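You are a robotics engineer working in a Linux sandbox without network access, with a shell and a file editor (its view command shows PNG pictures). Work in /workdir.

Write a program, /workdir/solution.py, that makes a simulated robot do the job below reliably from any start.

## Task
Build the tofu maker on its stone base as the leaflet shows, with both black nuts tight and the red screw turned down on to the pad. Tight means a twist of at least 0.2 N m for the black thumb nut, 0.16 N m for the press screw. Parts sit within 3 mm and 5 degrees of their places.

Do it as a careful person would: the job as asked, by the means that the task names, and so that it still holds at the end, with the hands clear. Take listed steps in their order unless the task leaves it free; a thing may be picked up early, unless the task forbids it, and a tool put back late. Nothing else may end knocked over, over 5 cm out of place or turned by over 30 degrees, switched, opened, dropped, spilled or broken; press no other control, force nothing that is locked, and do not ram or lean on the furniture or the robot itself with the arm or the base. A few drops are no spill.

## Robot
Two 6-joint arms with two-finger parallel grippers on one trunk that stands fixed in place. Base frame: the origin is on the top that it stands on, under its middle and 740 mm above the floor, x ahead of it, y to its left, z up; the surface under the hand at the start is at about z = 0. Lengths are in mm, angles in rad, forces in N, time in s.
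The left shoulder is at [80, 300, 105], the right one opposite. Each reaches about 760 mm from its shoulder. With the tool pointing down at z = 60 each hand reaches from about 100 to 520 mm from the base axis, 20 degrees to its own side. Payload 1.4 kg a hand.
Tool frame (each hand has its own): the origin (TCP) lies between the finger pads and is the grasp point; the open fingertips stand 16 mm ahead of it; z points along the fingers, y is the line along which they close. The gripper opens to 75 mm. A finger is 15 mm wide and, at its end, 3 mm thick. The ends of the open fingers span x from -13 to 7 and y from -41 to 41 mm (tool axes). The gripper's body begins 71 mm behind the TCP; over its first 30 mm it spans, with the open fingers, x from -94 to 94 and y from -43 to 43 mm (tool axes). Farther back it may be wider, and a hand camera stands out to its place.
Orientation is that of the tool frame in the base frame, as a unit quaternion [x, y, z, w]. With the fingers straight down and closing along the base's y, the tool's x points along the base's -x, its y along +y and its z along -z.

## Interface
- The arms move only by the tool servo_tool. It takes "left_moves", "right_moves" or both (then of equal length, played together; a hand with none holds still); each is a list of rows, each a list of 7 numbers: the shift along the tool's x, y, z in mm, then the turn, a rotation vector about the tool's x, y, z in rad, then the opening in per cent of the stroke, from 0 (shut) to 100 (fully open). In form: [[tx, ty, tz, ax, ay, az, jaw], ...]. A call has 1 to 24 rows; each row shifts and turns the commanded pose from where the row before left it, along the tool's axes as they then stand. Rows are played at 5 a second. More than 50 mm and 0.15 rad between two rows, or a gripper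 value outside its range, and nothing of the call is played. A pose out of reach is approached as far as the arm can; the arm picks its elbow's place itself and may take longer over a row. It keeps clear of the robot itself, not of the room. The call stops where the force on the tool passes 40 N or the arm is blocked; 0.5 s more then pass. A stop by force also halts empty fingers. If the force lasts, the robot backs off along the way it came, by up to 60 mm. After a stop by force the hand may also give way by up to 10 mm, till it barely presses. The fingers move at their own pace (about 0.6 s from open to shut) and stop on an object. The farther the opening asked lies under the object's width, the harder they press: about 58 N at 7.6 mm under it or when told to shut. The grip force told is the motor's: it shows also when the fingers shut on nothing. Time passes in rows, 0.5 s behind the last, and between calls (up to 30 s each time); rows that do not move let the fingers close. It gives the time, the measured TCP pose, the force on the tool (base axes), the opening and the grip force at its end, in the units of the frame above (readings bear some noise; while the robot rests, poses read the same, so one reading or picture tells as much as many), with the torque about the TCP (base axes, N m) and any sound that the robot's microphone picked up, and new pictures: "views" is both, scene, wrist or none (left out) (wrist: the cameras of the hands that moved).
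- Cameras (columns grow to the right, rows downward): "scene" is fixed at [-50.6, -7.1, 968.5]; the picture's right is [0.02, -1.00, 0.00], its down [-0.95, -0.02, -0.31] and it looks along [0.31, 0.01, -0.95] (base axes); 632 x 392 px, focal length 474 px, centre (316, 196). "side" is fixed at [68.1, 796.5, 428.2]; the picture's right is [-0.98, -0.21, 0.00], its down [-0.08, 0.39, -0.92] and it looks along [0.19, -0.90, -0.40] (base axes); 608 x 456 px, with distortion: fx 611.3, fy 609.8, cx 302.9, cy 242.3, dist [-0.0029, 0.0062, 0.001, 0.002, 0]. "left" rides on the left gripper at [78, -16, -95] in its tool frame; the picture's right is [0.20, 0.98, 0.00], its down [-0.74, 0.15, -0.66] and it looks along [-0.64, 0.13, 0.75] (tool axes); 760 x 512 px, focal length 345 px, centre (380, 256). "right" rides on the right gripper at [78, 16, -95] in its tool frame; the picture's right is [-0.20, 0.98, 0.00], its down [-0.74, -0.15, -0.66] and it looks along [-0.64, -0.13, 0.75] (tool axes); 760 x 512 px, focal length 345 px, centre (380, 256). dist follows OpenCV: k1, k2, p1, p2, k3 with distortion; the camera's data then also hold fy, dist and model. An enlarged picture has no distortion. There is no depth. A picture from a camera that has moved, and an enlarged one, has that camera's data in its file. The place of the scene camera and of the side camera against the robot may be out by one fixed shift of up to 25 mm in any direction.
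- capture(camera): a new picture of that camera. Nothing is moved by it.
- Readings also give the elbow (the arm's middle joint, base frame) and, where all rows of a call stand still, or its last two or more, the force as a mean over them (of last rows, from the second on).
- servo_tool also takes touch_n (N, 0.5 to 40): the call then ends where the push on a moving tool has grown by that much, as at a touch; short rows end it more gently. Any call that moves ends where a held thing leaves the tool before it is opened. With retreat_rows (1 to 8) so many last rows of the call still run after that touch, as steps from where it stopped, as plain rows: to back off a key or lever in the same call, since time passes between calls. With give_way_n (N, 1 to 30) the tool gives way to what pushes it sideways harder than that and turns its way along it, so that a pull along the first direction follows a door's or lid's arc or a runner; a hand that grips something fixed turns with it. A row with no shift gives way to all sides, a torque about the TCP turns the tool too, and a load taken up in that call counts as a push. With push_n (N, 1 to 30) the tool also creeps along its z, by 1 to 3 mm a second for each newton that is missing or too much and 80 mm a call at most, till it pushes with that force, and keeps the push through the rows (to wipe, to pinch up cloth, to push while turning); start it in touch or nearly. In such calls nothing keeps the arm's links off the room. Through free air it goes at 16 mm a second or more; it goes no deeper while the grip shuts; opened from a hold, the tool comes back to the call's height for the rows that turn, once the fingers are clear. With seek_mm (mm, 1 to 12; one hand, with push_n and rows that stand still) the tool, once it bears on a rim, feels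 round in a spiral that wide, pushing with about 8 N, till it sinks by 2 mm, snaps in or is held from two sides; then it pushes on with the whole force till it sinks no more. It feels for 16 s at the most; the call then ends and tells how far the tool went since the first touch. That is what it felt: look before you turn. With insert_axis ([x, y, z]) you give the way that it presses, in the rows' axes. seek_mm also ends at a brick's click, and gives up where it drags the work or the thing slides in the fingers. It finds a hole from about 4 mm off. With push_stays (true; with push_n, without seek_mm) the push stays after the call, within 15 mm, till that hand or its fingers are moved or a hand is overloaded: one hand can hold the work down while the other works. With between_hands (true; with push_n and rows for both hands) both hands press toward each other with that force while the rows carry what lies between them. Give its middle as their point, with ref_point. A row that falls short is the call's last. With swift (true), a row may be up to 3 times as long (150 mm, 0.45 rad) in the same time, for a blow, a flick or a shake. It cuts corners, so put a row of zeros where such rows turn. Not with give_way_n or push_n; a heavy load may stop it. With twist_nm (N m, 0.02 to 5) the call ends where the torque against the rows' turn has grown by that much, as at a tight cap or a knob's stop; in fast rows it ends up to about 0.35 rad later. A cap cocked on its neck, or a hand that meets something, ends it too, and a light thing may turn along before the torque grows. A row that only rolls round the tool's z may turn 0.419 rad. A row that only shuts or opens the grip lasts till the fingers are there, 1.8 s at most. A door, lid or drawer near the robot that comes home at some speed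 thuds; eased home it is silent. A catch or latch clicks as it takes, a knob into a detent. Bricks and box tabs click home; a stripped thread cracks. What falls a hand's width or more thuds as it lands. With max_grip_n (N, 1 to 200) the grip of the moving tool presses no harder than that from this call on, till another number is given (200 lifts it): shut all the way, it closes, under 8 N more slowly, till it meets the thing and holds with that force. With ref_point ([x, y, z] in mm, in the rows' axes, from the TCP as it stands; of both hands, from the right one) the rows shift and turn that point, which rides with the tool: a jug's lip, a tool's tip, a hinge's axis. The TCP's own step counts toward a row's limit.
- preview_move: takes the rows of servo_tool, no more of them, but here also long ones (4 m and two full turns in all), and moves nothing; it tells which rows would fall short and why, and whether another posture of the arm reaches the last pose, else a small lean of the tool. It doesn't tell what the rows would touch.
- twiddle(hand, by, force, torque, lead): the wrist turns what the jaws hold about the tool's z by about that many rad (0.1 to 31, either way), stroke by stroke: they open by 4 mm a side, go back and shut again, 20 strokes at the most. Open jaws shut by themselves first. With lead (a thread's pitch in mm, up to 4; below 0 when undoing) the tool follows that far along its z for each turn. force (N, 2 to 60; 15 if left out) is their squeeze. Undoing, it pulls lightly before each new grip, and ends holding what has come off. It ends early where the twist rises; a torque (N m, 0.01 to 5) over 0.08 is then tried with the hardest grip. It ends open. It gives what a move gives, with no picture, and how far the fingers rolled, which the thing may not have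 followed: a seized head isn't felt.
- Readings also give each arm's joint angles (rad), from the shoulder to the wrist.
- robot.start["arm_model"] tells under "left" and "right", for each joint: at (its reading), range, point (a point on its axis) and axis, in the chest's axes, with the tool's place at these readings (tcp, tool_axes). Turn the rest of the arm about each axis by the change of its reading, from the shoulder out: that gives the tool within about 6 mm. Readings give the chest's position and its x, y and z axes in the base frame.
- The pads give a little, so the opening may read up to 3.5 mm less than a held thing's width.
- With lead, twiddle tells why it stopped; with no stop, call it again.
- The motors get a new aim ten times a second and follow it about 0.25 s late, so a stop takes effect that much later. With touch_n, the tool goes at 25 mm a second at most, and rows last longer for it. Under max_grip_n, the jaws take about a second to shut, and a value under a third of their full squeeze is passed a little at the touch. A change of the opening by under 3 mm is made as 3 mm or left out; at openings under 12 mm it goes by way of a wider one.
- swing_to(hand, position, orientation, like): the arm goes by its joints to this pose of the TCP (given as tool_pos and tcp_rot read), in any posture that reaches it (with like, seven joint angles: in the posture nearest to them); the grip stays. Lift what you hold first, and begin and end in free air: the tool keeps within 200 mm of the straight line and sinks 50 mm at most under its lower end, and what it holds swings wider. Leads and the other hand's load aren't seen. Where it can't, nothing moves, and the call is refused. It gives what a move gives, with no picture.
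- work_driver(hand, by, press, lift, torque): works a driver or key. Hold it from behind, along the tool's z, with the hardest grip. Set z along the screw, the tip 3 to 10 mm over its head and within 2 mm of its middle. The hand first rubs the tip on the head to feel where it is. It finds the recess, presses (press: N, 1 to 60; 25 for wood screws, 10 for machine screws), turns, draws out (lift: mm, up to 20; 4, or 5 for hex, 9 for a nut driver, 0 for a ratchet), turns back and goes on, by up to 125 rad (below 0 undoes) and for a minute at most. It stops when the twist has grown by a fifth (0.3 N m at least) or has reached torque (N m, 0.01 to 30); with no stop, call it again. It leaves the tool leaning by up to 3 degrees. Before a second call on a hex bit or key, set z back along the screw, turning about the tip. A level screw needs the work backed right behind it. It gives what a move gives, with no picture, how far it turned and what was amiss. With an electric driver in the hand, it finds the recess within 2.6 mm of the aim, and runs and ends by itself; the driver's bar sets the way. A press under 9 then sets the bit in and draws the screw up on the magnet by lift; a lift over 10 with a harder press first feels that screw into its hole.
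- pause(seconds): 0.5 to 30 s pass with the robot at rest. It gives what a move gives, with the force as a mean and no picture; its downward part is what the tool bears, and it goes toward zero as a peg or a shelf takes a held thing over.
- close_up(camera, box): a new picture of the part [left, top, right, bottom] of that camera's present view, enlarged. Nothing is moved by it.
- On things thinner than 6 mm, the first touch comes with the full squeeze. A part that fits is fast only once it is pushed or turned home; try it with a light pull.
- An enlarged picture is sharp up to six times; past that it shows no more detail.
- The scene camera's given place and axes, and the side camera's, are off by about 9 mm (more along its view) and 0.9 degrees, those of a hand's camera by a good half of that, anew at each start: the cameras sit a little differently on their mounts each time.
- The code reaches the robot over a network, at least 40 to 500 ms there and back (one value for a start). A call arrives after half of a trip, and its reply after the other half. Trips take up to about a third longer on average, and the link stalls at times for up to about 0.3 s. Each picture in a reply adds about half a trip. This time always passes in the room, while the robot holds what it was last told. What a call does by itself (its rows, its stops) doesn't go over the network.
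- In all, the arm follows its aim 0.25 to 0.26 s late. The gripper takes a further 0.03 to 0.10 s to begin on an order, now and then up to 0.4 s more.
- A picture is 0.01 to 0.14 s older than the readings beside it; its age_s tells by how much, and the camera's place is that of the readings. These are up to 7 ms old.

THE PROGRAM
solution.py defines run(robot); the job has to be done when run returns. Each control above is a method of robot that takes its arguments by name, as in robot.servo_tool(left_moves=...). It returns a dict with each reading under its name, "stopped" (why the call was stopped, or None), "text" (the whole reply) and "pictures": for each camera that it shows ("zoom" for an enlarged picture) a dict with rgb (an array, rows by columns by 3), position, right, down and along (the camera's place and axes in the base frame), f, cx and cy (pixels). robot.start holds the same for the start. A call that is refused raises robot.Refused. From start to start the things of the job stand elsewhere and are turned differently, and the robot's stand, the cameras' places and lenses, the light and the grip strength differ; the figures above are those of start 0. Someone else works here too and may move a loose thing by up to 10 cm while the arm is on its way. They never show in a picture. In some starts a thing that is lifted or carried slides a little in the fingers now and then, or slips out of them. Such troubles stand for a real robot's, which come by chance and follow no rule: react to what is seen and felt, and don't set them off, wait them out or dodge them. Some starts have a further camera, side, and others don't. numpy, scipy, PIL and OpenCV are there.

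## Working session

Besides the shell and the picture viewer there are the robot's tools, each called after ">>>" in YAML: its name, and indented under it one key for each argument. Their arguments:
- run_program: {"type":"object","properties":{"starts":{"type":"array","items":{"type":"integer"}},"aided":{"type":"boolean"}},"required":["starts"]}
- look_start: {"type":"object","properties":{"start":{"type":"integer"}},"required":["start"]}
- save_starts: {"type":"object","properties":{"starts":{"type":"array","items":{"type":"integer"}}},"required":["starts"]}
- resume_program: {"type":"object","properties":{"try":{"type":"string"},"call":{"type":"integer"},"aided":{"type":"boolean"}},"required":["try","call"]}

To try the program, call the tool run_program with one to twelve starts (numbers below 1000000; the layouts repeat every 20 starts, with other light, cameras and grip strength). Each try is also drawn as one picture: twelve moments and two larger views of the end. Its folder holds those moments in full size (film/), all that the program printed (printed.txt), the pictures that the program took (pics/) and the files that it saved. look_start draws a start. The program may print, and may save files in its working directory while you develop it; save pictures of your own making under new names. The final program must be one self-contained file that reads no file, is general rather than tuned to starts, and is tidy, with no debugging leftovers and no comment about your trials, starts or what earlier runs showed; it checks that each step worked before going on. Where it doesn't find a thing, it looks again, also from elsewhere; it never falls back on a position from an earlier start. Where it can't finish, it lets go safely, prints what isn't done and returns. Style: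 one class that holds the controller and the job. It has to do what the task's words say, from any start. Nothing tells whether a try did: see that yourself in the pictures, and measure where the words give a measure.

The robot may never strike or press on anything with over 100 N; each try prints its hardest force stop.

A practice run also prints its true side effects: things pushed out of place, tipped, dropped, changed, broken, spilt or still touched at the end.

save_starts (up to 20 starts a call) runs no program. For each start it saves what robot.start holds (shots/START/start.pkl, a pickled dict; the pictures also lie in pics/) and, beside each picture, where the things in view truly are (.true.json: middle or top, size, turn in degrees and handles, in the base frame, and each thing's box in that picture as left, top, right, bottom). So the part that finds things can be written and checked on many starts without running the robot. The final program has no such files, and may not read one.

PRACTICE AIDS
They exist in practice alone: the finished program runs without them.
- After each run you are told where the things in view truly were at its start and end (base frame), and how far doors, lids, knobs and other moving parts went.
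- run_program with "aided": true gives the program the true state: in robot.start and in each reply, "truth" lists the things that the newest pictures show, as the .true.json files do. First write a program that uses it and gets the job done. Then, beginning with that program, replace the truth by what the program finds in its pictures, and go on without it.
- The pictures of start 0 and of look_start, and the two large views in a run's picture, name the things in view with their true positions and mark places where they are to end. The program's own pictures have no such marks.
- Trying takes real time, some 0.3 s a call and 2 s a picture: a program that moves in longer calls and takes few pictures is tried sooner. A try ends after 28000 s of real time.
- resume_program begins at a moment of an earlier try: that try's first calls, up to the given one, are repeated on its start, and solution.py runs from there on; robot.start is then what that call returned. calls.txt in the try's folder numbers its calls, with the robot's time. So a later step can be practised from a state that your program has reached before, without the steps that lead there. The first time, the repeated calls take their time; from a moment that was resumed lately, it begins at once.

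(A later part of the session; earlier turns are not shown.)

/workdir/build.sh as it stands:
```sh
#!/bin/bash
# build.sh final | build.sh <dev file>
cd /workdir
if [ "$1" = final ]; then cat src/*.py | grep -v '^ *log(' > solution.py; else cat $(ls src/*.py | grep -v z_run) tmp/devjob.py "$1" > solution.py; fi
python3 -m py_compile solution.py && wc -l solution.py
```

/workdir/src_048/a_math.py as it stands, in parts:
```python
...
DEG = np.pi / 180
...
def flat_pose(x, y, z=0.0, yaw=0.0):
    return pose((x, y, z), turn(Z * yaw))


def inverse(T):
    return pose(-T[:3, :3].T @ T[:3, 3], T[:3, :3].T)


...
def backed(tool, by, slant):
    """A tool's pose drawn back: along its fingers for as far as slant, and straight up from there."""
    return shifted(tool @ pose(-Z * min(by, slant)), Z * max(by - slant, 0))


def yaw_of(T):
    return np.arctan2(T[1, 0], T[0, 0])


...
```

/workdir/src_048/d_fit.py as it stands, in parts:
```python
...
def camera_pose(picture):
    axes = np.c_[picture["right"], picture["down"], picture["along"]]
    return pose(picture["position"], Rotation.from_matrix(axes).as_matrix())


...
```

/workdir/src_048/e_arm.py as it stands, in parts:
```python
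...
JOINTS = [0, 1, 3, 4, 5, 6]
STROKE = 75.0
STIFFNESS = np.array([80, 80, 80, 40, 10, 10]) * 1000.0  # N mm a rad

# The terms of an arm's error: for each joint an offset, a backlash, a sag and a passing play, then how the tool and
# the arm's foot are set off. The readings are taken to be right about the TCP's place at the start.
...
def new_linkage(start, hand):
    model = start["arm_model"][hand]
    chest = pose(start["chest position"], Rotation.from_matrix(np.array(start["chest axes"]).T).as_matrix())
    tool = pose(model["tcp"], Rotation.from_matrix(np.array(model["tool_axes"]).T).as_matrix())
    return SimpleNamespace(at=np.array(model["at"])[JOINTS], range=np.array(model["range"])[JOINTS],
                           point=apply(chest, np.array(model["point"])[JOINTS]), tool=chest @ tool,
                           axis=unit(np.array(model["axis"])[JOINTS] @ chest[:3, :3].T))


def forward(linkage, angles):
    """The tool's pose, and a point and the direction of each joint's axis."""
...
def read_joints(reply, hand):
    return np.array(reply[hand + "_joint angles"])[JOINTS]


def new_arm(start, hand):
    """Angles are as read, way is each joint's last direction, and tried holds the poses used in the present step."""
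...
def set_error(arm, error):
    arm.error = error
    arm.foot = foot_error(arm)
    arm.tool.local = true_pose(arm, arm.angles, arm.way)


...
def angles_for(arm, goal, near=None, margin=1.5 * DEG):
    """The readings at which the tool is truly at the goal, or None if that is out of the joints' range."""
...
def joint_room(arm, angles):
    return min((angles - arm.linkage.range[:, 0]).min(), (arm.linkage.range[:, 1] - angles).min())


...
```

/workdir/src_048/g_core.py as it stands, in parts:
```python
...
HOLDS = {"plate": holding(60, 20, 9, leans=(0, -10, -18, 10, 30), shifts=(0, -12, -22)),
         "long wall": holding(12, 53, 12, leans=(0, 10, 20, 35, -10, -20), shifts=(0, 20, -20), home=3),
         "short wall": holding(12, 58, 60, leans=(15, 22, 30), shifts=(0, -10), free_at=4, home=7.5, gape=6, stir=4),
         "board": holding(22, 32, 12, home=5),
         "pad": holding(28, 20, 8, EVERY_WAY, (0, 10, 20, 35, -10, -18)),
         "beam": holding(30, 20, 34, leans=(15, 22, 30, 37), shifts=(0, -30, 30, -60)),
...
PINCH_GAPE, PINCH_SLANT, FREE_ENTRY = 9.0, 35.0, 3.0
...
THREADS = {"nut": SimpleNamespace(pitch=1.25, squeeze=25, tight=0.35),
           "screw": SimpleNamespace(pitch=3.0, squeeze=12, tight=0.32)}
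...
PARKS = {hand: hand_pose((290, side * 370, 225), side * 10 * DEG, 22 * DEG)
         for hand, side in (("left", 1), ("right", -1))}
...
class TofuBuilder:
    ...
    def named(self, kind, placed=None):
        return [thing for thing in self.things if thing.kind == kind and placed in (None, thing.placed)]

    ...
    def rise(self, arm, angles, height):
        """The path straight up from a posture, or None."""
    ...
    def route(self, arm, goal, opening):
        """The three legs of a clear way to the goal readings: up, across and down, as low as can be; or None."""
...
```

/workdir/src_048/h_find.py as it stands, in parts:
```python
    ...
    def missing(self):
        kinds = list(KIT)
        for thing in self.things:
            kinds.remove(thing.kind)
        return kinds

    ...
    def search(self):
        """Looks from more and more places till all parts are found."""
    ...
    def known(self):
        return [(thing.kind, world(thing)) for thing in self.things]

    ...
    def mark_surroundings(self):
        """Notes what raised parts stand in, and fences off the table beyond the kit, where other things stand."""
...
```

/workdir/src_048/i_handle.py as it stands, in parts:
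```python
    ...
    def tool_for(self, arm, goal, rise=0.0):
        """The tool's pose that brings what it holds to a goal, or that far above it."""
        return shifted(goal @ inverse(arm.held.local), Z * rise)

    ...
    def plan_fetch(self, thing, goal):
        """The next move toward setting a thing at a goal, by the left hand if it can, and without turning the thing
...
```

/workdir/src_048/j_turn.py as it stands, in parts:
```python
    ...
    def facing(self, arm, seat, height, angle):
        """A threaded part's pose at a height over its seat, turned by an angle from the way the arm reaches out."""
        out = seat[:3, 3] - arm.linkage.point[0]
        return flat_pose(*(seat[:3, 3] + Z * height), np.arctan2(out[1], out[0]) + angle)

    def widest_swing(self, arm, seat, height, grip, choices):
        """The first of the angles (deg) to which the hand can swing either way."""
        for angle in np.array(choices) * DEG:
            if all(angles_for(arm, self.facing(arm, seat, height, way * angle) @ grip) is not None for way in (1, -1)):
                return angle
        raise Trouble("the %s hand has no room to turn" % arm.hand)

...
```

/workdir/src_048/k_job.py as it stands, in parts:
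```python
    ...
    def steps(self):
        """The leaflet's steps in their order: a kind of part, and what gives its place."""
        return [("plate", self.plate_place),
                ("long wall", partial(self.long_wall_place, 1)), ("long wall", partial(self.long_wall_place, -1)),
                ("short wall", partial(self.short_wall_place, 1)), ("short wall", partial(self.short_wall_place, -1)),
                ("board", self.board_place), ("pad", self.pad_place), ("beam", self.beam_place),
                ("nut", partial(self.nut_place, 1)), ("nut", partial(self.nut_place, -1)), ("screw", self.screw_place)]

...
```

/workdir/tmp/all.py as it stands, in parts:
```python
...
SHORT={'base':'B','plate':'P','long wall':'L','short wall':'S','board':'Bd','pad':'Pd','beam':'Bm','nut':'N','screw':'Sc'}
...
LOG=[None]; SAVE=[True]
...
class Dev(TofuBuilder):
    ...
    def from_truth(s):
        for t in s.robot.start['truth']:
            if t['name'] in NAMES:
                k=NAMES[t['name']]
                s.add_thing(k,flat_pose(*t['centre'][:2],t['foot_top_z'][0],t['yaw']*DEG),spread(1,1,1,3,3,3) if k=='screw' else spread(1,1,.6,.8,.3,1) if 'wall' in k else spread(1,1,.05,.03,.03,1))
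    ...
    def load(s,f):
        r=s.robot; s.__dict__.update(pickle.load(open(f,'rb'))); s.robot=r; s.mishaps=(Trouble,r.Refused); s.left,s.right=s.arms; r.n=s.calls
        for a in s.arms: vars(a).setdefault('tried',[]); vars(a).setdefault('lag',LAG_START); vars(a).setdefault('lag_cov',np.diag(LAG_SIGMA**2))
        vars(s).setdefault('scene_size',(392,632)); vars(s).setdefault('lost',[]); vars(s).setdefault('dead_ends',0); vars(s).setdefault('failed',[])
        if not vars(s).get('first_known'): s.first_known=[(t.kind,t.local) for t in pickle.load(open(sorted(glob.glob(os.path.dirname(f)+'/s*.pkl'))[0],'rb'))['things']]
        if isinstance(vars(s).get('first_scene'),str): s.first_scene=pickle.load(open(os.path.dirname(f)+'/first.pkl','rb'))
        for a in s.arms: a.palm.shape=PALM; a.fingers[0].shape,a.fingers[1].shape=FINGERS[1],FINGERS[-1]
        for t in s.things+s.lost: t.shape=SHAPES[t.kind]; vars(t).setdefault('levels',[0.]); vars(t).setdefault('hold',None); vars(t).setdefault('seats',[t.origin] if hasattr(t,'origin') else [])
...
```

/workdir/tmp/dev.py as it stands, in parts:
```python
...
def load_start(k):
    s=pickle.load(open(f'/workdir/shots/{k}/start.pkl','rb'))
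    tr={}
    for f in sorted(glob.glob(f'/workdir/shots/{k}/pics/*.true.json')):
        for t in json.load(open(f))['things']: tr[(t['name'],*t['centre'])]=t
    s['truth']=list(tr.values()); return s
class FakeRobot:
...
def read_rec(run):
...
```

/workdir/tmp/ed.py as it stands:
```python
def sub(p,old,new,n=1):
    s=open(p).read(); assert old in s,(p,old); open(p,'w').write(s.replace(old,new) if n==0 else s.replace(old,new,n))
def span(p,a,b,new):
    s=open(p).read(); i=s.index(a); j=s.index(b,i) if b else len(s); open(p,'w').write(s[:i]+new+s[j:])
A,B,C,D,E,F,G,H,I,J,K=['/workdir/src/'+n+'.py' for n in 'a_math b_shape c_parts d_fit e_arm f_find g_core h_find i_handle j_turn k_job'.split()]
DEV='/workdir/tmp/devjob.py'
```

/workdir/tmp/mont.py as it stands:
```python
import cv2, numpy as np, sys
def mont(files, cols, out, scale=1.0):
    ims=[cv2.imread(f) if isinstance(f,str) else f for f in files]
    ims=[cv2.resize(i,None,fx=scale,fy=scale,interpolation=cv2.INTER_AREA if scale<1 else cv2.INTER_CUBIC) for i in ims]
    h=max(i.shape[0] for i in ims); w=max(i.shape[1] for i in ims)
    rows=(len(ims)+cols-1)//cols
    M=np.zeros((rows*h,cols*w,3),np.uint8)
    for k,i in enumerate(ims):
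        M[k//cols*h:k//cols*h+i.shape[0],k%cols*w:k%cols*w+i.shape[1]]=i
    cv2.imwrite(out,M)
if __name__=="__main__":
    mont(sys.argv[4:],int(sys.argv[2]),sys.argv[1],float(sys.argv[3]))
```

```bash
cd /workdir && ./build.sh final && cmp solution.py solution_048.py && echo "final = 048"; cat tmp/lg.sh; grep -n "INSTALL\|TROUBLE\|MOVE\|FOUND\|INSPECT beam" runs/049_start316/log.txt | tail -32 | cut -c1-200
```

```text
2503 solution.py
final = 048
#!/bin/bash
# lg.sh run from to [pattern to drop]
python3 - "$@" <<'PY'
import sys,re
run,a,b=sys.argv[1],int(sys.argv[2]),int(sys.argv[3]); drop=sys.argv[4] if len(sys.argv)>4 else 'hunt|guess|seen|stir|level'
n=0
for l in open(f'/workdir/runs/{run}/log.txt'):
    m=re.match(r'\s*#(\d+)',l)
    if m: n=int(m[1])
    if a<=n<=b and not re.search(drop,l): print(re.sub(r'\s+',' ',l.replace('array','')).strip()[:210])
PY
576:INSTALL pad call 293 t 707.8 cpu 95
577:MOVE pad left 28 0.0 [ 0.  0. 20.] None
612:INSTALL beam call 312 t 752.4 cpu 101
613:MOVE beam left 30 0.0 [30.  0. 20.] None
626:TROUBLE 319 the beam slipped out of the left hand
687:INSPECT beam 0.60 180 [  29.    -8.1 -152.2   -0.9  -19.3   -4.4] [0.19, 0.1, 0.16, 0.15, 0.19, 0.21, 0.21, 0.26, 0.15, 0.18, 0.18, 0.13, 0.11, 0.11, 0.28, 0.1, 0.12, 0.19, 0.28, 0.19, 0.2, 0.21, 
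745:FOUND beam [466.4 135.8  13.8] z axis [-1.0, 0.06, 0.01] 0.84 (1 -1 -2 tilt90)
746:INSTALL beam call 332 t 816.9 cpu 124
747:TROUBLE 332 no hand can get at the beam
751:INSPECT beam 0.92 184 [-0.3  0.1  1.2  0.4 -0.5  0.1] [0.92]
756:INSPECT beam 0.90 291 [-0.2  0.2  1.1  0.3 -0.5  0. ] [0.9]
758:INSTALL beam call 337 t 836.3 cpu 127
759:TROUBLE 337 no hand can get at the beam
764:INSPECT beam 0.92 186 [-0.1  0.5 -0.   0.1  0.1  0. ] [0.92]
769:INSPECT beam 0.91 297 [-0.1  0.5 -0.1  0.1  0.1  0. ] [0.91]
771:INSTALL beam call 343 t 855.0 cpu 131
772:TROUBLE 343 no hand can get at the beam
777:INSPECT beam 0.92 190 [-0.   0.3 -0.1  0.1  0.2  0. ] [0.92]
782:INSPECT beam 0.91 300 [ 0.   0.4 -0.2  0.   0.1 -0. ] [0.91]
784:INSTALL beam call 349 t 873.7 cpu 134
785:TROUBLE 349 no hand can get at the beam
790:INSPECT beam 0.91 183 [-0.1  0.4  0.1  0.1  0.1  0.1] [0.91]
795:INSPECT beam 0.90 292 [-0.   0.4 -0.1  0.   0.1  0. ] [0.9]
797:INSTALL beam call 355 t 893.0 cpu 138
798:TROUBLE 355 no hand can get at the beam
803:INSPECT beam 0.92 187 [-0.   0.3 -0.   0.   0.1  0. ] [0.92]
808:INSPECT beam 0.90 292 [ 0.1  0.4 -0.1 -0.   0.1 -0. ] [0.9]
810:INSTALL beam call 361 t 911.5 cpu 141
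811:TROUBLE 361 no hand can get at the beam
816:INSPECT beam 0.91 183 [-0.2  0.8  0.1  0.   0.1  0. ] [0.91]
821:INSPECT beam 0.89 289 [-0.1  0.8 -0.  -0.1  0.1 -0. ] [0.89]
823:INSTALL beam call 367 t 930.2 cpu 144
```

View /workdir/runs/049_start316/film.png

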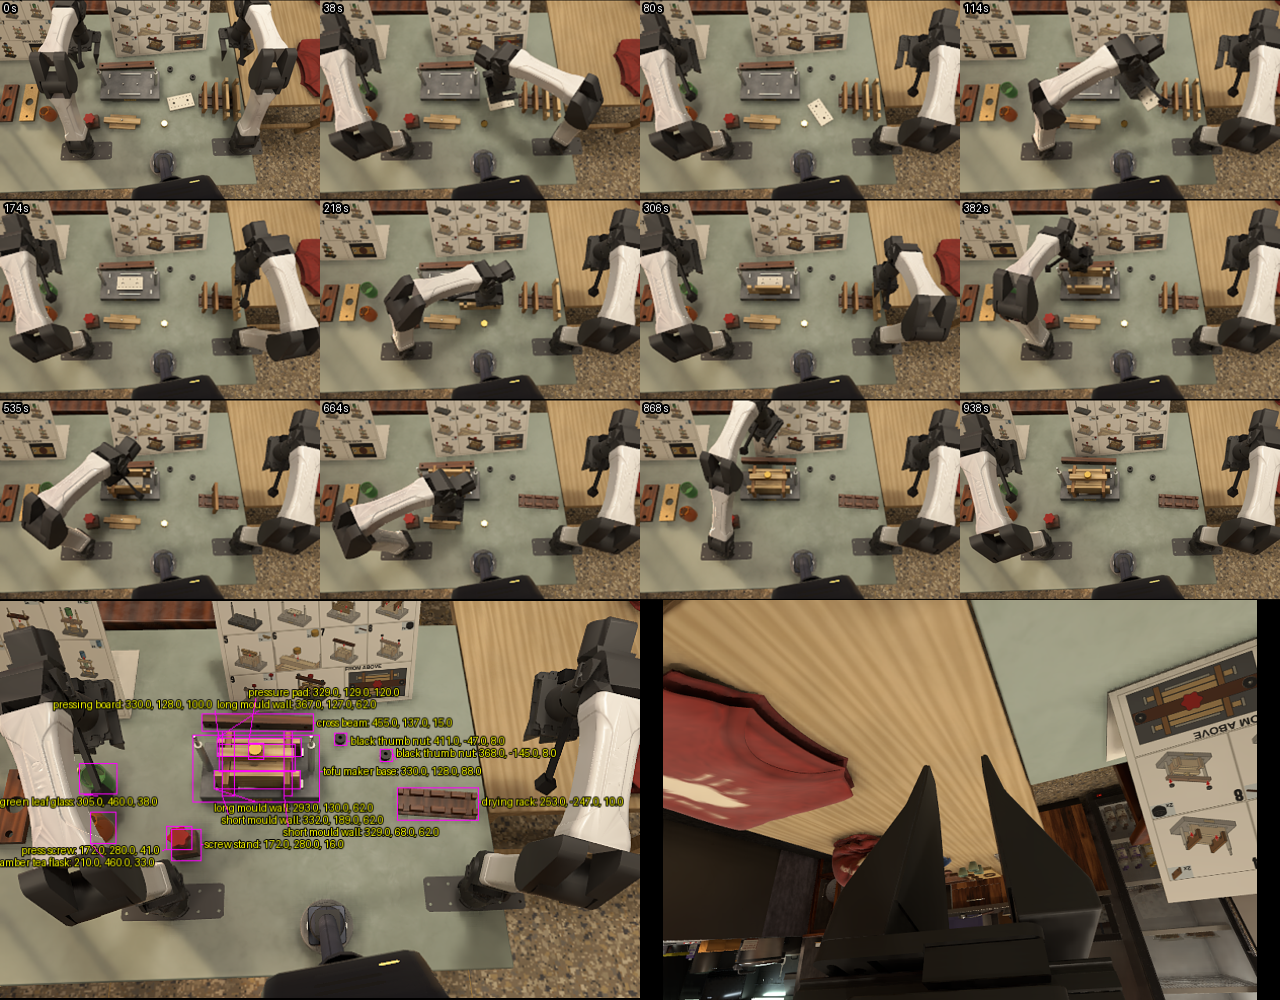

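```bash
cd /workdir/tmp && cat > t25.py <<'E'
from dev import *
rec=read_rec('049_start316'); st=rec[0][2]
st['pictures']={c:dict(p) for c,p in st['pictures'].items()}
arm=new_arm(st,'left'); print(np.degrees(arm.linkage.range).round().tolist())
def cam(f):
    d=json.load(open(f)); return camera_pose(d)
for f in sorted(glob.glob('/workdir/runs/048_start316/pics/*_left.json'),key=lambda p:int(os.path.basename(p).split('_')[0]))[-8:]:
    T=cam(f)@inverse(arm.camera.local); q=angles_for(arm,T,None,-9)
    print(os.path.basename(f),T[:3,3],'z',T[:3,2].round(2).tolist(),None if q is None else np.degrees(q), None if q is None else forward(arm.linkage,q)[1][2:].round().tolist())
E
OMP_NUM_THREADS=1 python3 t25.py; grep -c . ../runs/048_start316/calls.txt; grep -vc servo ../runs/048_start316/calls.txt; ls ../runs/048_start316/pics/*.png | head -24 | xargs -n1 basename | tr '\n' ' '; head -16 ../runs/048_start316/calls.txt
```

```text
[[-148.0, 173.0], [-88.0, 118.0], [2.0, 175.0], [-88.0, 88.0], [2.0, 178.0], [-118.0, 118.0]]
558_left.json [329.9 230.5 189.8] z [0.36, 0.33, -0.87] [ 22.1  -6.3  96.2  76.4 116.2  66.8] [[52.0, 303.0, 368.0], [279.0, 211.0, 428.0], [330.0, 190.0, 366.0], [308.0, 216.0, 325.0]]
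566_left.json [331.3 228.7 190.2] z [0.37, 0.33, -0.87] [ 22.4  -6.3  96.2  75.9 116.2  66.8] [[52.0, 303.0, 368.0], [278.0, 210.0, 428.0], [330.0, 189.0, 366.0], [308.0, 215.0, 326.0]]
573_left.json [329.1 231.3 190. ] z [0.5, 0.12, -0.86] [ 18.7 -14.2 104.2  63.2 105.8  34.7] [[18.0, 314.0, 361.0], [250.0, 236.0, 421.0], [315.0, 214.0, 373.0], [299.0, 229.0, 325.0]]
602_left.json [305.1 246.3 238.1] z [0.36, -0.2, -0.91] [  9.7 -10.9  88.5  79.6  82.  -15.1] [[30.0, 305.0, 364.0], [253.0, 267.0, 476.0], [318.0, 256.0, 423.0], [294.0, 255.0, 376.0]]
604_left.json [ 372.5 -145.4  259.1] z [0.35, -0.64, -0.68] None None
607_left.json [ 363.3 -148.9  226.2] z [0.43, -0.52, -0.74] [56.5 43.5 27.3 67.2 94.2  9.5] [[171.0, 132.0, 297.0], [288.0, -45.0, 434.0], [332.0, -110.0, 405.0], [331.0, -104.0, 353.0]]
610_left.json [ 360.1 -152.8  107.4] z [-0.04, -0.52, -0.85] [ 52.8  56.9  25.8  72.8  69.8 -33.7] [[206.0, 108.0, 249.0], [348.0, -80.0, 340.0], [388.0, -133.0, 289.0], [365.0, -123.0, 242.0]]
613_left.json [ 369.3 -152.5   90.1] z [-0.32, -0.61, -0.73] [ 47.6  60.4  25.9  76.1  49.6 -67.7] [[228.0, 116.0, 236.0], [391.0, -62.0, 312.0], [431.0, -106.0, 253.0], [394.0, -100.0, 215.0]]
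557
16
000_left.png 000_right.png 000_scene.png 000_side.png 006_zoom.png 007_zoom.png 008_zoom.png 009_zoom.png 010_left.png 014_right.png 017_right.png 018_right.png 019_right.png 022_right.png 026_right.png 028_right.png 029_right.png 030_right.png 034_right.png 044_left.png 049_left.png 050_left.png 051_left.png 054_left.png 1 2.5 s servo_tool
2 4.7 s servo_tool
3 6.9 s servo_tool
4 9.1 s servo_tool
5 9.5 s close_up
6 10.2 s close_up
7 10.8 s close_up
8 11.5 s close_up
9 21.6 s servo_tool
10 26.7 s servo_tool
11 29.8 s servo_tool
12 39.9 s servo_tool
13 41.8 s servo_tool
14 44.4 s servo_tool
15 46.8 s servo_tool
16 49.1 s servo_tool
```

```bash
cd /workdir/tmp && cat > t26.py <<'E'
from dev import *
import re
out=[]
for f in sorted(glob.glob('/workdir/runs/*/rec.pkl')):
    run=f.split('/')[-2]
    if run[:3]<'029' or run.endswith('start19') or run[:3] in('039','040','041'): continue
    try:
        fh=open(f,'rb'); rec=[]
        while True:
            try: rec.append(pickle.load(fh))
            except EOFError: break
    except Exception: continue
    best=None; stops=[]
    for i,(m,kw,r) in enumerate(rec):
        if m!='servo_tool' or not isinstance(r,dict): continue
        h='left' if 'left_moves' in kw else 'right'
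        e=np.degrees(read_joints(r,h)[2])
        if best is None or e<best[0]: best=(round(float(e)),i,h,np.round(r[h+'_tool_pos']).astype(int).tolist())
        if 'approached as far' in r['text'] and 'would meet' not in r['text']: stops.append((i,np.degrees(read_joints(r,h)).round().astype(int).tolist(),re.search(r'approached as far[^\n]*',r['text'])[0][30:170]))
        if r['stopped'] and 'blocked' in r['stopped']: stops.append((i,np.degrees(read_joints(r,h)).round().astype(int).tolist(),'blocked'))
    if best: out.append((best,run))
    for s in stops[:2]: print(run,s)
for b in sorted(out)[:40]: print(b)
L=new_linkage(rec[0][2],'left') if 'arm_model' in rec[0][2] else None
for e in range(2,62,4):
    q=np.array([0,.5,e*DEG,0,1.5,0]); P=forward(L,q)[1]; print(e,round(float(np.linalg.norm(P[3]-P[1])),1),end='; ')
E
OMP_NUM_THREADS=1 python3 t26.py | cut -c1-240
```

```text
034_start0 (787, [-67, -66, 121, 83, 64, -14], "an: row 4 (row 4: the arm can't take that pose from this posture; short by 4.0 mm and 0.035 rad)")
((16, 499, 'left', [379, -78, 230]), '042_start11')
((16, 520, 'right', [343, 133, 229]), '029_start72')
((17, 304, 'left', [236, -168, 270]), '049_start323')
((17, 434, 'left', [457, -85, 246]), '030_start81')
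((17, 464, 'left', [410, -130, 252]), '047_start13')
((17, 493, 'left', [427, -87, 224]), '047_start4')
((18, 131, 'left', [174, -237, 169]), '033_start0')
((18, 418, 'left', [436, -117, 245]), '032_start126')
((18, 431, 'left', [429, -77, 287]), '034_start3')
((18, 435, 'left', [415, -130, 268]), '032_start133')
((18, 713, 'left', [367, -144, 260]), '047_start16')
((19, 421, 'left', [413, -60, 250]), '029_start65')
((19, 662, 'right', [343, 136, 232]), '043_start12')
((20, 602, 'right', [343, 131, 267]), '032_start124')
((21, 407, 'left', [382, -77, 226]), '043_start28')
((21, 410, 'left', [456, -83, 248]), '032_start121')
((21, 423, 'left', [430, -121, 254]), '030_start86')
((21, 447, 'left', [460, -42, 222]), '030_start87')
((21, 462, 'left', [413, -54, 251]), '032_start125')
((22, 136, 'right', [221, 142, 251]), '033_start4')
((23, 14, 'left', [424, -58, 212]), '033_start2')
((23, 166, 'left', [426, -110, 202]), '046_start6')
((23, 591, 'right', [343, 139, 267]), '032_start132')
((24, 497, 'left', [432, -56, 210]), '047_start2')
((24, 645, 'right', [177, 276, 292]), '043_start216')
((25, 154, 'left', [420, -53, 222]), '033_start1')
((25, 364, 'left', [436, -32, 235]), '034_start10')
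((25, 466, 'left', [424, -37, 240]), '032_start135')
((25, 574, 'left', [436, -123, 245]), '029_start66')
((26, 461, 'left', [431, -50, 221]), '032_start122')
((27, 82, 'left', [130, -206, 205]), '033_start6')
((27, 111, 'left', [121, -219, 236]), '033_start3')
((27, 394, 'left', [420, -74, 256]), '030_start89')
((28, 288, 'right', [418, 62, 244]), '042_start202')
((28, 308, 'left', [438, -41, 152]), '043_start17')
((28, 315, 'left', [441, -34, 238]), '030_start90')
((28, 378, 'left', [372, -48, 222]), '043_start14')
((29, 416, 'left', [433, -29, 221]), '047_start10')
((30, 327, 'left', [430, -23, 228]), '034_start4')
((30, 405, 'left', [423, -81, 272]), '030_start83')
2 513.5; 6 515.0; 10 515.9; 14 516.2; 18 515.9; 22 514.9; 26 513.3; 30 511.0; 34 508.2; 38 504.7; 42 500.6; 46 495.9; 50 490.6; 54 484.7; 58 478.3; 
```

```bash
cd /workdir/tmp && python3 - <<'E'
from ed import *
sub(E,"""STIFFNESS = np.array([80, 80, 80, 40, 10, 10]) * 1000.0  # N mm a rad
""","""STIFFNESS = np.array([80, 80, 80, 40, 10, 10]) * 1000.0  # N mm a rad
LEAST_BEND = 28 * DEG  # of the elbow; a straighter arm no longer follows its aims
""")
sub(E,"""    return SimpleNamespace(at=np.array(model["at"])[JOINTS], range=np.array(model["range"])[JOINTS],
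""","""    ranges = np.array(model["range"])[JOINTS]
    ranges[2, 0] = max(ranges[2, 0], LEAST_BEND)
    return SimpleNamespace(at=np.array(model["at"])[JOINTS], range=ranges,
""")
E
cat > t27.py <<'E'
# offline walk with routes
from dev import *
SAVE[0]=False; LOG[0]=open('/dev/null','w')
def jump(arm,q): arm.angles=q; set_error(arm,arm.error)
def trip(s,arm,goal,opening):
    q=angles_for(arm,goal)
    if q is None: return '(REACH)'
    legs=s.route(arm,q,opening); note=''
    if legs is None:
        p=angles_for(arm,PARKS[arm.hand]); l0=s.route(arm,p,opening); jump(arm,p); legs=s.route(arm,q,opening); note='(viapark%s)'%('' if l0 else ' NOPARK')
    jump(arm,q)
    return note+('(NOWAY)' if legs is None else '')
for k in map(int,sys.argv[1:]):
    s=Dev(FakeRobot(load_start(k))); s.from_truth()
    if s.missing(): print(k,'missing',s.missing()); continue
    s.first_known=s.known(); s.mark_surroundings(); out=[]
    for a in s.arms: jump(a,angles_for(a,PARKS[a.hand]))
    for kind,place in s.steps():
        thing=min(s.named(kind,False),key=lambda t:np.linalg.norm(t.local[:3,3]-place()[:3,3])); r=''
        try:
            for _ in range(5):
                m=s.plan_fetch(thing,place()); arm=m.arm; h=m.hold; other=s.left if arm is s.right else s.right
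                r+=trip(s,other,PARKS[other.hand],45)
                at=thing.local@h.take@h.grip
                r+=trip(s,arm,backed(at,50,h.slant),h.opening)
                up=s.rise(arm,angles_for(arm,at),at[2,3]+35)
                if up is None: r+='(NORISE)'
                else: jump(arm,up[-1])
                thing.local,thing.parent,arm.held=inverse(h.grip),arm.tool,thing
                if m.spot is not None: goal,entry=m.spot@m.tip,FREE_ENTRY
                elif kind in THREADS:
                    spec=HOLDS[kind]; unveer=flat_pose(0,0,0,np.pi-yaw_of(h.grip)); grip=unveer@h.grip
                    first=s.widest_swing(arm,place(),spec.entry+16,grip,range(60,0,-10))-5*DEG
                    r+='[%.0f/%.0f]'%(first/DEG,s.widest_swing(arm,place(),spec.free_at,grip,(60,45,30,15))/DEG)
                    goal,entry=s.facing(arm,place(),0,first)@unveer,spec.entry
                else: goal,entry=place()@h.put,HOLDS[kind].entry
                r+=trip(s,arm,s.tool_for(arm,goal,entry+14),h.width)
                thing.local,thing.parent,arm.held=goal,None,None
                if m.spot is None: r+=f'{arm.hand[0]}{h.cost:.0f}'; break
                r+=f'{arm.hand[0]}{"T" if h.slant else "F"}{m.cost:.0f}>'; thing.local=m.spot
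        except Trouble as e: r+='FAIL %s'%e; thing.parent=None; s.left.held=s.right.held=None
        out.append(f'{SHORT[kind]}:{r}'); thing.local=place(); thing.placed=True
    print(k,' '.join(out),flush=True)
E
(OMP_NUM_THREADS=1 nohup python3 t27.py 4 12 0 1 2 3 6 7 8 13 > /tmp/a.txt 2>&1 & sleep 3; OMP_NUM_THREADS=1 nohup python3 t27.py 16 9 10 11 14 15 17 18 5 > /tmp/b.txt 2>&1; wait); cat /tmp/a.txt /tmp/b.txt
```

```text
4 P:rF15>l8 L:rF9>l3 L:rF9>l2 S:rF10>l4 S:rF10>l4 Bd:l3 Pd:l3 Bm:l7 N:[45/60]l2 N:[55/60]l1 Sc:[35/45]r1
12 P:l11 L:rF9>l3 L:rF8>l2 S:rF9>l4 S:rF9>l4 Bd:l3 Pd:l4 Bm:l6 N:[55/60]l1 N:[55/60]l1 Sc:[35/45]r2
0 P:rF13>l8 L:rF9>l3 L:rF8>l2 S:rF9>l4 S:rF9>l4 Bd:l3 Pd:l3 Bm:l7 N:rF6>[45/60]l1 N:[55/60]l1 Sc:[45/60]l2
1 P:l13 L:rF9>l3 L:rF8>l2 S:rF10>l4 S:rF10>l4 Bd:rF11>l3 Pd:l3 Bm:l4 N:[45/60]l2 N:[55/60]l1 Sc:[45/60]l1
2 P:rF14>l8 L:rF9>l3 L:rF9>l2 S:rF10>l4 S:rF10>l4 Bd:l3 Pd:l3 Bm:l5 N:[35/60]l5 N:[55/60]l1 Sc:[45/60]l2
3 P:lF18>l9 L:rF10>l3 L:rF9>l2 S:rF10>l4 S:rF10>l4 Bd:l3 Pd:l4 Bm:l4 N:[55/60]l1 N:[55/60]l1 Sc:[45/60]l1
6 P:rF15>l9 L:rF10>l3 L:rF9>l2 S:rF10>l4 S:rF10>l4 Bd:l3 Pd:l3 Bm:l4 N:[55/60]l2 N:[55/60]l1 Sc:[35/45]r2
7 P:l8 L:rF9>l3 L:rF8>l2 S:rF9>l4 S:rF9>l4 Bd:l3 Pd:l3 Bm:l7 N:rF6>[45/60]l1 N:[55/60]l1 Sc:[45/60]l1
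8 P:l8 L:rF9>l3 L:rF9>l2 S:rF10>l5 S:rF10>l5 Bd:l3 Pd:l8 Bm:l5 N:[55/60]l2 N:[55/60]l1 Sc:[45/60]l1
13 P:rF15>l9 L:rF10>l3 L:rF8>l2 S:rF10>l4 S:rF10>l4 Bd:l3 Pd:l3 Bm:l15 N:[35/60]l4 N:[55/60]l1 Sc:[45/60]l1
16 P:rF14>l8 L:rF9>l3 L:rF8>l2 S:rF10>l4 S:rF10>l4 Bd:l3 Pd:l3 Bm:l13 N:[45/60]l1 N:[55/60]l1 Sc:[35/45]r2
9 P:lF16>l8 L:rF10>l3 L:rF9>l2 S:rF10>l4 S:rF10>l4 Bd:l3 Pd:l3 Bm:l6 N:[55/60]l1 N:[55/60]l1 Sc:[45/60]l1
10 P:l9 L:rF9>l3 L:rF8>l2 S:rF9>l4 S:rF9>l4 Bd:l3 Pd:l3 Bm:l18 N:[45/60]l1 N:[55/60]l2 Sc:[45/60]l1
11 P:rF14>l8 L:rF9>l3 L:rF8>l2 S:rF9>l4 S:rF9>l4 Bd:l3 Pd:l3 Bm:l7 N:[45/60]l1 N:[55/60]l1 Sc:[45/60]l1
14 P:rF14>l8 L:rF10>l3 L:rF8>l2 S:rF10>l4 S:rF10>l4 Bd:l3 Pd:l3 Bm:l5 N:rF6>[45/60]l1 N:[55/60]l1 Sc:[15/60]l7
15 P:l11 L:rF9>l3 L:rF8>l2 S:rF10>l4 S:rF10>l4 Bd:l3 Pd:l4 Bm:l4 N:[55/60]l2 N:[55/60]l1 Sc:[45/60]l11
17 P:l12 L:rF9>l3 L:rF8>l2 S:rF10>l4 S:rF9>l4 Bd:l3 Pd:l3 Bm:l3 N:[45/60]l3 N:[55/60]l1 Sc:[45/60]l1
18 P:lF16>l9 L:rF10>l3 L:rF8>l2 S:rF10>l4 S:rF10>l4 Bd:l3 Pd:l3 Bm:l10 N:[45/60]l8 N:[55/60]l1 Sc:[45/60]l1
5 P:l9 L:rF9>l3 L:rF8>l2 S:rF10>l4 S:rF9>l4 Bd:l5 Pd:l3 Bm:l4 N:rF6>[45/60]l1 N:[55/60]l1 Sc:[45/60]l1
```

```bash
cd /workdir/tmp && python3 - <<'E'
from ed import *
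sub(E,"LEAST_BEND = 28 * DEG  # of the elbow; a straighter arm no longer follows its aims\n","LEAST_BEND = 22 * DEG  # of the elbow; a straighter arm no longer follows its aims\n")
sub(E,"""    ranges = np.array(model["range"])[JOINTS]
    ranges[2, 0] = max(ranges[2, 0], LEAST_BEND)
    return SimpleNamespace(at=np.array(model["at"])[JOINTS], range=ranges,
""","""    return SimpleNamespace(at=np.array(model["at"])[JOINTS], range=np.array(model["range"])[JOINTS],
""")
sub(E,"""    return min((angles - arm.linkage.range[:, 0]).min(), (arm.linkage.range[:, 1] - angles).min())
""","""    \"\"\"How far the joints are from their limits. A nearly straight elbow uses its room up four times as fast.\"\"\"
    low, high = arm.linkage.range.T
    return min((angles - low).min(), (high - angles).min(), (angles[2] - LEAST_BEND) / 4)
""")
E
sed -i "s/r+=f'{arm.hand\[0\]}{h.cost:.0f}'; break/r+=f'{arm.hand[0]}{h.cost:.0f}@{np.degrees(np.arccos(-h.grip[2,2])):.0f}'; break/" t27.py
(OMP_NUM_THREADS=1 nohup python3 t27.py 4 12 0 1 2 3 6 7 8 13 > /tmp/a.txt 2>&1 & sleep 3; OMP_NUM_THREADS=1 nohup python3 t27.py 16 9 10 11 14 15 17 18 5 > /tmp/b.txt 2>&1; wait); cat /tmp/a.txt /tmp/b.txt; cat /workdir/src/c_parts.py | sed -n 1,149p
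```

```text
4 P:rF15>l8@0 L:rF10>l4@35 L:rF9>l2@10 S:rF11>l5@30 S:rF11>l5@30 Bd:l3@0 Pd:l4@20 Bm:l7@30 N:[45/60]l3@30 N:[55/60]l2@40 Sc:[35/45]r3@51
12 P:l11@0 L:rF9>l3@0 L:rF8>l2@10 S:rF10>l5@30 S:rF10>l5@30 Bd:l3@0 Pd:l4@10 Bm:l7@37 N:[55/60]l2@30 N:[55/60]l2@30 Sc:[35/45]r4@51
0 P:rF13>l8@0 L:rF10>l4@35 L:rF8>l2@10 S:rF11>l5@30 S:rF10>l5@30 Bd:l3@0 Pd:l4@20 Bm:l7@37 N:rF7>[45/60]l2@30 N:[55/60]l2@30 Sc:[45/60]l2@35
1 P:l14@0 L:rF10>l4@35 L:rF8>l2@10 S:rF11>l5@30 S:rF11>l5@30 Bd:rF12>l3@0 Pd:l4@10 Bm:l4@30 N:[45/60]l3@30 N:[55/60]l3@40 Sc:[45/60]l2@35
2 P:rF14>l8@0 L:rF10>l3@0 L:rF9>l2@10 S:rF11>l5@30 S:rF10>l5@30 Bd:l3@0 Pd:l4@10 Bm:l6@30 N:[35/60]l6@22 N:[55/60]l2@30 Sc:[45/60]l2@35
3 P:rF19>l10@0 L:rF10>l3@0 L:rF9>l2@10 S:rF11>l5@30 S:rF11>l5@30 Bd:l3@0 Pd:l4@10 Bm:l5@30 N:[55/60]l2@30 N:[55/60]l2@40 Sc:[45/60]l1@35
6 P:rF16>l9@0 L:rF10>l3@0 L:rF9>l2@10 S:rF11>l5@30 S:rF11>l5@30 Bd:l3@0 Pd:l4@10 Bm:l5@37 N:[55/60]l3@40 N:[55/60]l3@40 Sc:[35/45]r3@51
7 P:l8@0 L:rF10>l4@35 L:rF8>l2@10 S:rF10>l5@30 S:rF10>l5@30 Bd:l3@0 Pd:l3@10 Bm:l7@37 N:rF8>[45/60]l2@30 N:[55/60]l2@40 Sc:[45/60]l2@35
8 P:l8@0 L:rF10>l3@0 L:rF9>l2@10 S:rF11>l5@30 S:rF11>l5@30 Bd:l3@0 Pd:l8@18 Bm:l6@30 N:[55/60]l3@30 N:[55/60]l2@30 Sc:[45/60]l2@35
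13 P:rF16>l9@0 L:rF10>l4@35 L:rF9>l2@10 S:rF11>l5@30 S:rF11>l5@30 Bd:l3@0 Pd:l4@10 Bm:l15@22 N:[35/60]l5@22 N:[55/60]l3@40 Sc:[45/60]l2@35
16 P:rF14>l8@0 L:rF10>l4@35 L:rF9>l2@10 S:rF10>l5@30 S:rF10>l5@30 Bd:l3@0 Pd:l4@10 Bm:l14@30 N:[55/60]l3@40 N:[55/60]l2@40 Sc:[35/45]r3@51
9 P:rF17>l9@0 L:rF10>l3@0 L:rF9>l2@10 S:rF11>l5@30 S:rF11>l5@30 Bd:l3@0 Pd:l4@10 Bm:l6@37 N:[55/60]l2@30 N:[55/60]l2@30 Sc:[45/60]l2@35
10 P:l9@0 L:rF10>l4@35 L:rF8>l2@10 S:rF11>l5@30 S:rF10>l5@30 Bd:l3@0 Pd:l4@10 Bm:l19@30 N:[45/60]l2@30 N:[55/60]l3@40 Sc:[45/60]l1@35
11 P:rF15>l8@0 L:rF10>l4@35 L:rF8>l2@10 S:rF10>l5@30 S:rF10>l5@30 Bd:l3@0 Pd:l4@10 Bm:l7@30 N:[45/60]l3@30 N:[55/60]l2@30 Sc:[45/60]l1@35
14 P:rF14>l8@0 L:rF10>l4@35 L:rF9>l2@10 S:rF11>l5@30 S:rF11>l5@30 Bd:l3@10 Pd:l4@20 Bm:l5@37 N:rF8>[45/60]l2@30 N:[55/60]l2@30 Sc:[15/60]l7@21
15 P:l11@0 L:rF10>(viapark NOPARK)l3@10 L:rF8>l2@10 S:rF11>l5@30 S:rF11>l5@30 Bd:l3@0 Pd:l4@10 Bm:l5@30 N:[55/60]l3@30 N:[55/60]l2@30 Sc:[45/60]l11@35
17 P:l12@0 L:rF10>l4@35 L:rF8>l2@10 S:rF11>l5@30 S:rF10>l5@30 Bd:l3@0 Pd:l4@10 Bm:l4@37 N:[55/60]l4@40 N:[55/60]l2@30 Sc:[45/60]l2@35
18 P:lF18>l9@0 L:rF10>l4@35 L:rF9>l2@10 S:rF11>l5@30 S:rF11>l5@30 Bd:l3@10 Pd:l4@10 Bm:l11@22 N:[35/60]l9@22 N:[55/60]l2@30 Sc:[45/60]l1@35
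5 P:l10@0 L:rF10>l4@35 L:rF9>l2@10 S:rF11>l5@30 S:rF11>l5@30 Bd:l5@0 Pd:l4@10 Bm:l4@30 N:rF8>[45/60]l2@30 N:[55/60]l2@30 Sc:[45/60]l2@35

# ---------------------------------------------------------------- the kit and the gripper
# Each part's frame lies in the middle of its underside, x along its length.

SLAB_TOP, POST_X, SHOULDER, POST_TOP = 32.0, 108.0, 142.0, 176.0
LONG_WALL_Y, SHORT_WALL_X, WALL_HEIGHT = 37.0, 61.0, 60.0


def base_shape():
    s = new_shape()
    add_box(s, (0, 0, 0), (250, 130, SLAB_TOP), 3.0, 0.7)
    for side in (-1, 1):
        add_turned(s, (side * POST_X, 0, 0), [(7.5, SLAB_TOP), (7.5, SHOULDER)])
        add_turned(s, (side * POST_X, 0, 0), [(4, SHOULDER), (4, POST_TOP - 1), (3, POST_TOP)])
        add_turned(s, (side * 30, 0, SLAB_TOP), [(4, 0), (4, 7.5), (2.5, 9)])
        add_box(s, (0, side * 46.8, SLAB_TOP), (90, 5.5, 8), 1.3, 0.6)
        for end in (-1, 1):
            add_box(s, (end * 89, side * LONG_WALL_Y, SLAB_TOP), (5.5, 20, 8), 1.3, 0.6)
    return finished(s)


def plate_shape():
    s = new_shape()
    add_box(s, (0, 0, 0), (108, 60, 12), 0.6)
    for side in (-1, 1):
        add_hole(s, (side * 30, 0, 12), 4.8)
        for k in range(-3, 4):
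            add_hole(s, (k * 15, side * 18, 12), 1.8)
    return finished(s)


def wall_shape(length, notch_x, notches_up):
    end, inner, outer, top, floor = length / 2, notch_x - 6.5, notch_x + 6.5, WALL_HEIGHT, 29.5
    half = [(end, 0), (end, top), (outer, top), (outer, floor), (inner, floor), (inner, top)]
    ring = half + [(-x, z) for x, z in half[::-1]]
    blocks = [(-end, end, 0, floor), (-inner, inner, floor, top), (outer, end, floor, top), (-end, -outer, floor, top)]
    if not notches_up:
        ring = [(x, top - z) for x, z in ring[::-1]]
        blocks = [(a, b, top - high, top - low) for a, b, low, high in blocks]
    s = new_shape()
    add_prism(s, ring, (X, Z, Y), (-6, 6), 0.6)
    for a, b, low, high in blocks:
        add_solid(s, box_corners((a, -6, low), (b, 6, high)))
    return finished(s)


def board_shape():
    s = new_shape()
    add_box(s, (0, 0, 0), (107, 59, 12), 2.0)
    add_box(s, (0, 0, 12), (148, 22, 20), 2.0)
    add_turned(s, (0, 0, 32), [(4, 0), (4, 6.5), (2.5, 8)])
    return finished(s)


def pad_shape():
    s = new_shape()
    add_turned(s, (0, 0, 0), [(14, 0), (14, 14.5), (12.5, 16)])
    add_hole(s, (0, 0, 0), 4.5, -1, 2.0)
    return finished(s)


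def beam_shape():
    s = new_shape()
    add_box(s, (0, 0, 0), (246, 30, 20))
    for x, size in ((-POST_X, 4.6), (0, 5.3), (POST_X, 4.6)):
        add_hole(s, (x, 0, 20), size, weight=2.0)
    return finished(s)


def nut_shape():
    s = new_shape()
    add_turned(s, (0, 0, 0), [(8, 0), (8, 5)], weight=0.5)
    add_turned(s, (0, 0, 0), [(12.75, 5), (12.75, 16)])
    add_hole(s, (0, 0, 16), 4.25)
    add_hole(s, (0, 0, 0), 4.25, -1)
    return finished(s)


def screw_shape():
    s = new_shape()
    add_turned(s, (0, 0, 0), [(4.7, 0), (4.7, 52)], weight=0.7)
    angles = (np.arange(48) + 0.5) * np.pi / 24
    size, rate = 19.25 + 2.6 * np.cos(6 * angles), -15.6 * np.sin(6 * angles)
    out = np.c_[np.cos(angles), np.sin(angles), np.zeros(48)]
    tangent = unit(out * rate[:, None] + cross(Z, out) * size[:, None])
    for height, face, radius in ((52, -Z, 0.5), (70, Z, 1.0)):
        add_pieces(s, out * size[:, None] + Z * height, tangent, cross(tangent, Z), face, 2.9, radius, CONVEX, 1.0)
    for lobe in range(6):
        axes = turn(Z * lobe * np.pi / 3)
        for side in (X, -X):
            add_line(s, axes @ (17.6, 0, 52), axes @ (17.6, 0, 69), side, side, 4.25, TUBE)
        lump = [(0, -8), (0, 8), (14, -8), (14, 8), (21.5, -1.5), (21.5, 1.5)]
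        add_solid(s, [axes @ (x, y, z) for x, y in lump for z in (52, 70)])
    return finished(s)


def hull_shape(*hulls):
    s = new_shape()
    for corners in hulls:
        add_solid(s, corners)
    return finished(s)


def finger_shape(side):
    """A finger with its pad in the plane y = 0."""
    s = new_shape()
    flip = np.array([1, side, 1])
    tip_in, tip_out, tip_back = (5.7, 0, 14.9), (5.7, 2.8, 14.9), (-6.9, 0, 14.9)
    knee, root_out, root_in, heel = (5.9, 7.5, -12.1), (5.8, 19.8, -41.1), (12.4, 2.8, -41.1), (-46.5, 1.8, -31.1)
    for start, end, faces in ((tip_in, root_in, (X, -Y)), (tip_out, knee, (X, Y)), (knee, root_out, (X, Y)),
                              (tip_in, tip_out, (X, Z)), (tip_in, tip_back, (-Y, Z)), (tip_back, heel, (-Y, Z - X))):
        start, end = flip * start, flip * end
        along = unit(end - start)
        add_line(s, start, end, *(flip * face - along * (flip * face @ along) for face in faces))
    levels = [(16, -7, 7, 0, 3), (-11, -29, 8, 0, 7.5), (-34, -52, 10, 1, 18), (-53, -94, 12, 1, 27),
              (-71, -94, 14, 1, 33)]
    for pair in zip(levels, levels[1:]):
        add_solid(s, [flip * (x, y, z) for z, back, front, inner, outer in pair
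                      for x in (back, front) for y in (inner, outer)])
    return finished(s)


def palm_shape():
    angles = np.arange(8) * np.pi / 4
    motor = [(-44 + 34 * np.cos(a), 34 * np.sin(a), z) for a in angles for z in (-90, -200)]
    return hull_shape(box_corners((-94, -43, -92), (7, 43, -71)), box_corners((-90, -17, -112), (-70, 17, -90)), motor)


def lens_shape(side):
    """The hand camera on its stalk; side is the sign of its y."""
    axes = np.array([[-0.203 * side, 0.979, 0], [-0.738, -0.153 * side, -0.657], [-0.643, -0.133 * side, 0.754]])
    cube = box_corners((-12, -12, -25), (12, 12, 0)) @ axes + (78, 16 * side, -95)
    stalk = np.vstack([box_corners((-6, -6, -6), (6, 6, 6)) + end for end in ((-15, 0, -135), (80, 17 * side, -112))])
    return hull_shape(cube, stalk)


FINGERS = {side: finger_shape(side) for side in (1, -1)}
PALM = palm_shape()
LENSES = {"left": lens_shape(-1), "right": lens_shape(1)}
HEELS = [(-94, -43, -53), (-94, 43, -53)]
HAND_CORNERS = np.vstack([HEELS] + [shape.skin[ConvexHull(shape.skin).vertices] for shape in (PALM, *LENSES.values())])
SHAPES = {"base": base_shape(), "plate": plate_shape(), "board": board_shape(), "pad": pad_shape(),
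          "long wall": wall_shape(170, SHORT_WALL_X, True), "short wall": wall_shape(120, LONG_WALL_Y, False),
          "beam": beam_shape(), "nut": nut_shape(), "screw": screw_shape()}

# What a part that stands raised at the start stands in: a stretch of the rack, or the screw's stand at any turn.
RACK = hull_shape(box_corners((-32, -22, 0), (32, 22, 20)))
STAND = hull_shape([(34 * np.cos(a), 34 * np.sin(a), z) for a in np.arange(12) * np.pi / 6 for z in (0, 32)])
HOLDERS = {"long wall": RACK, "short wall": RACK, "screw": STAND}
```

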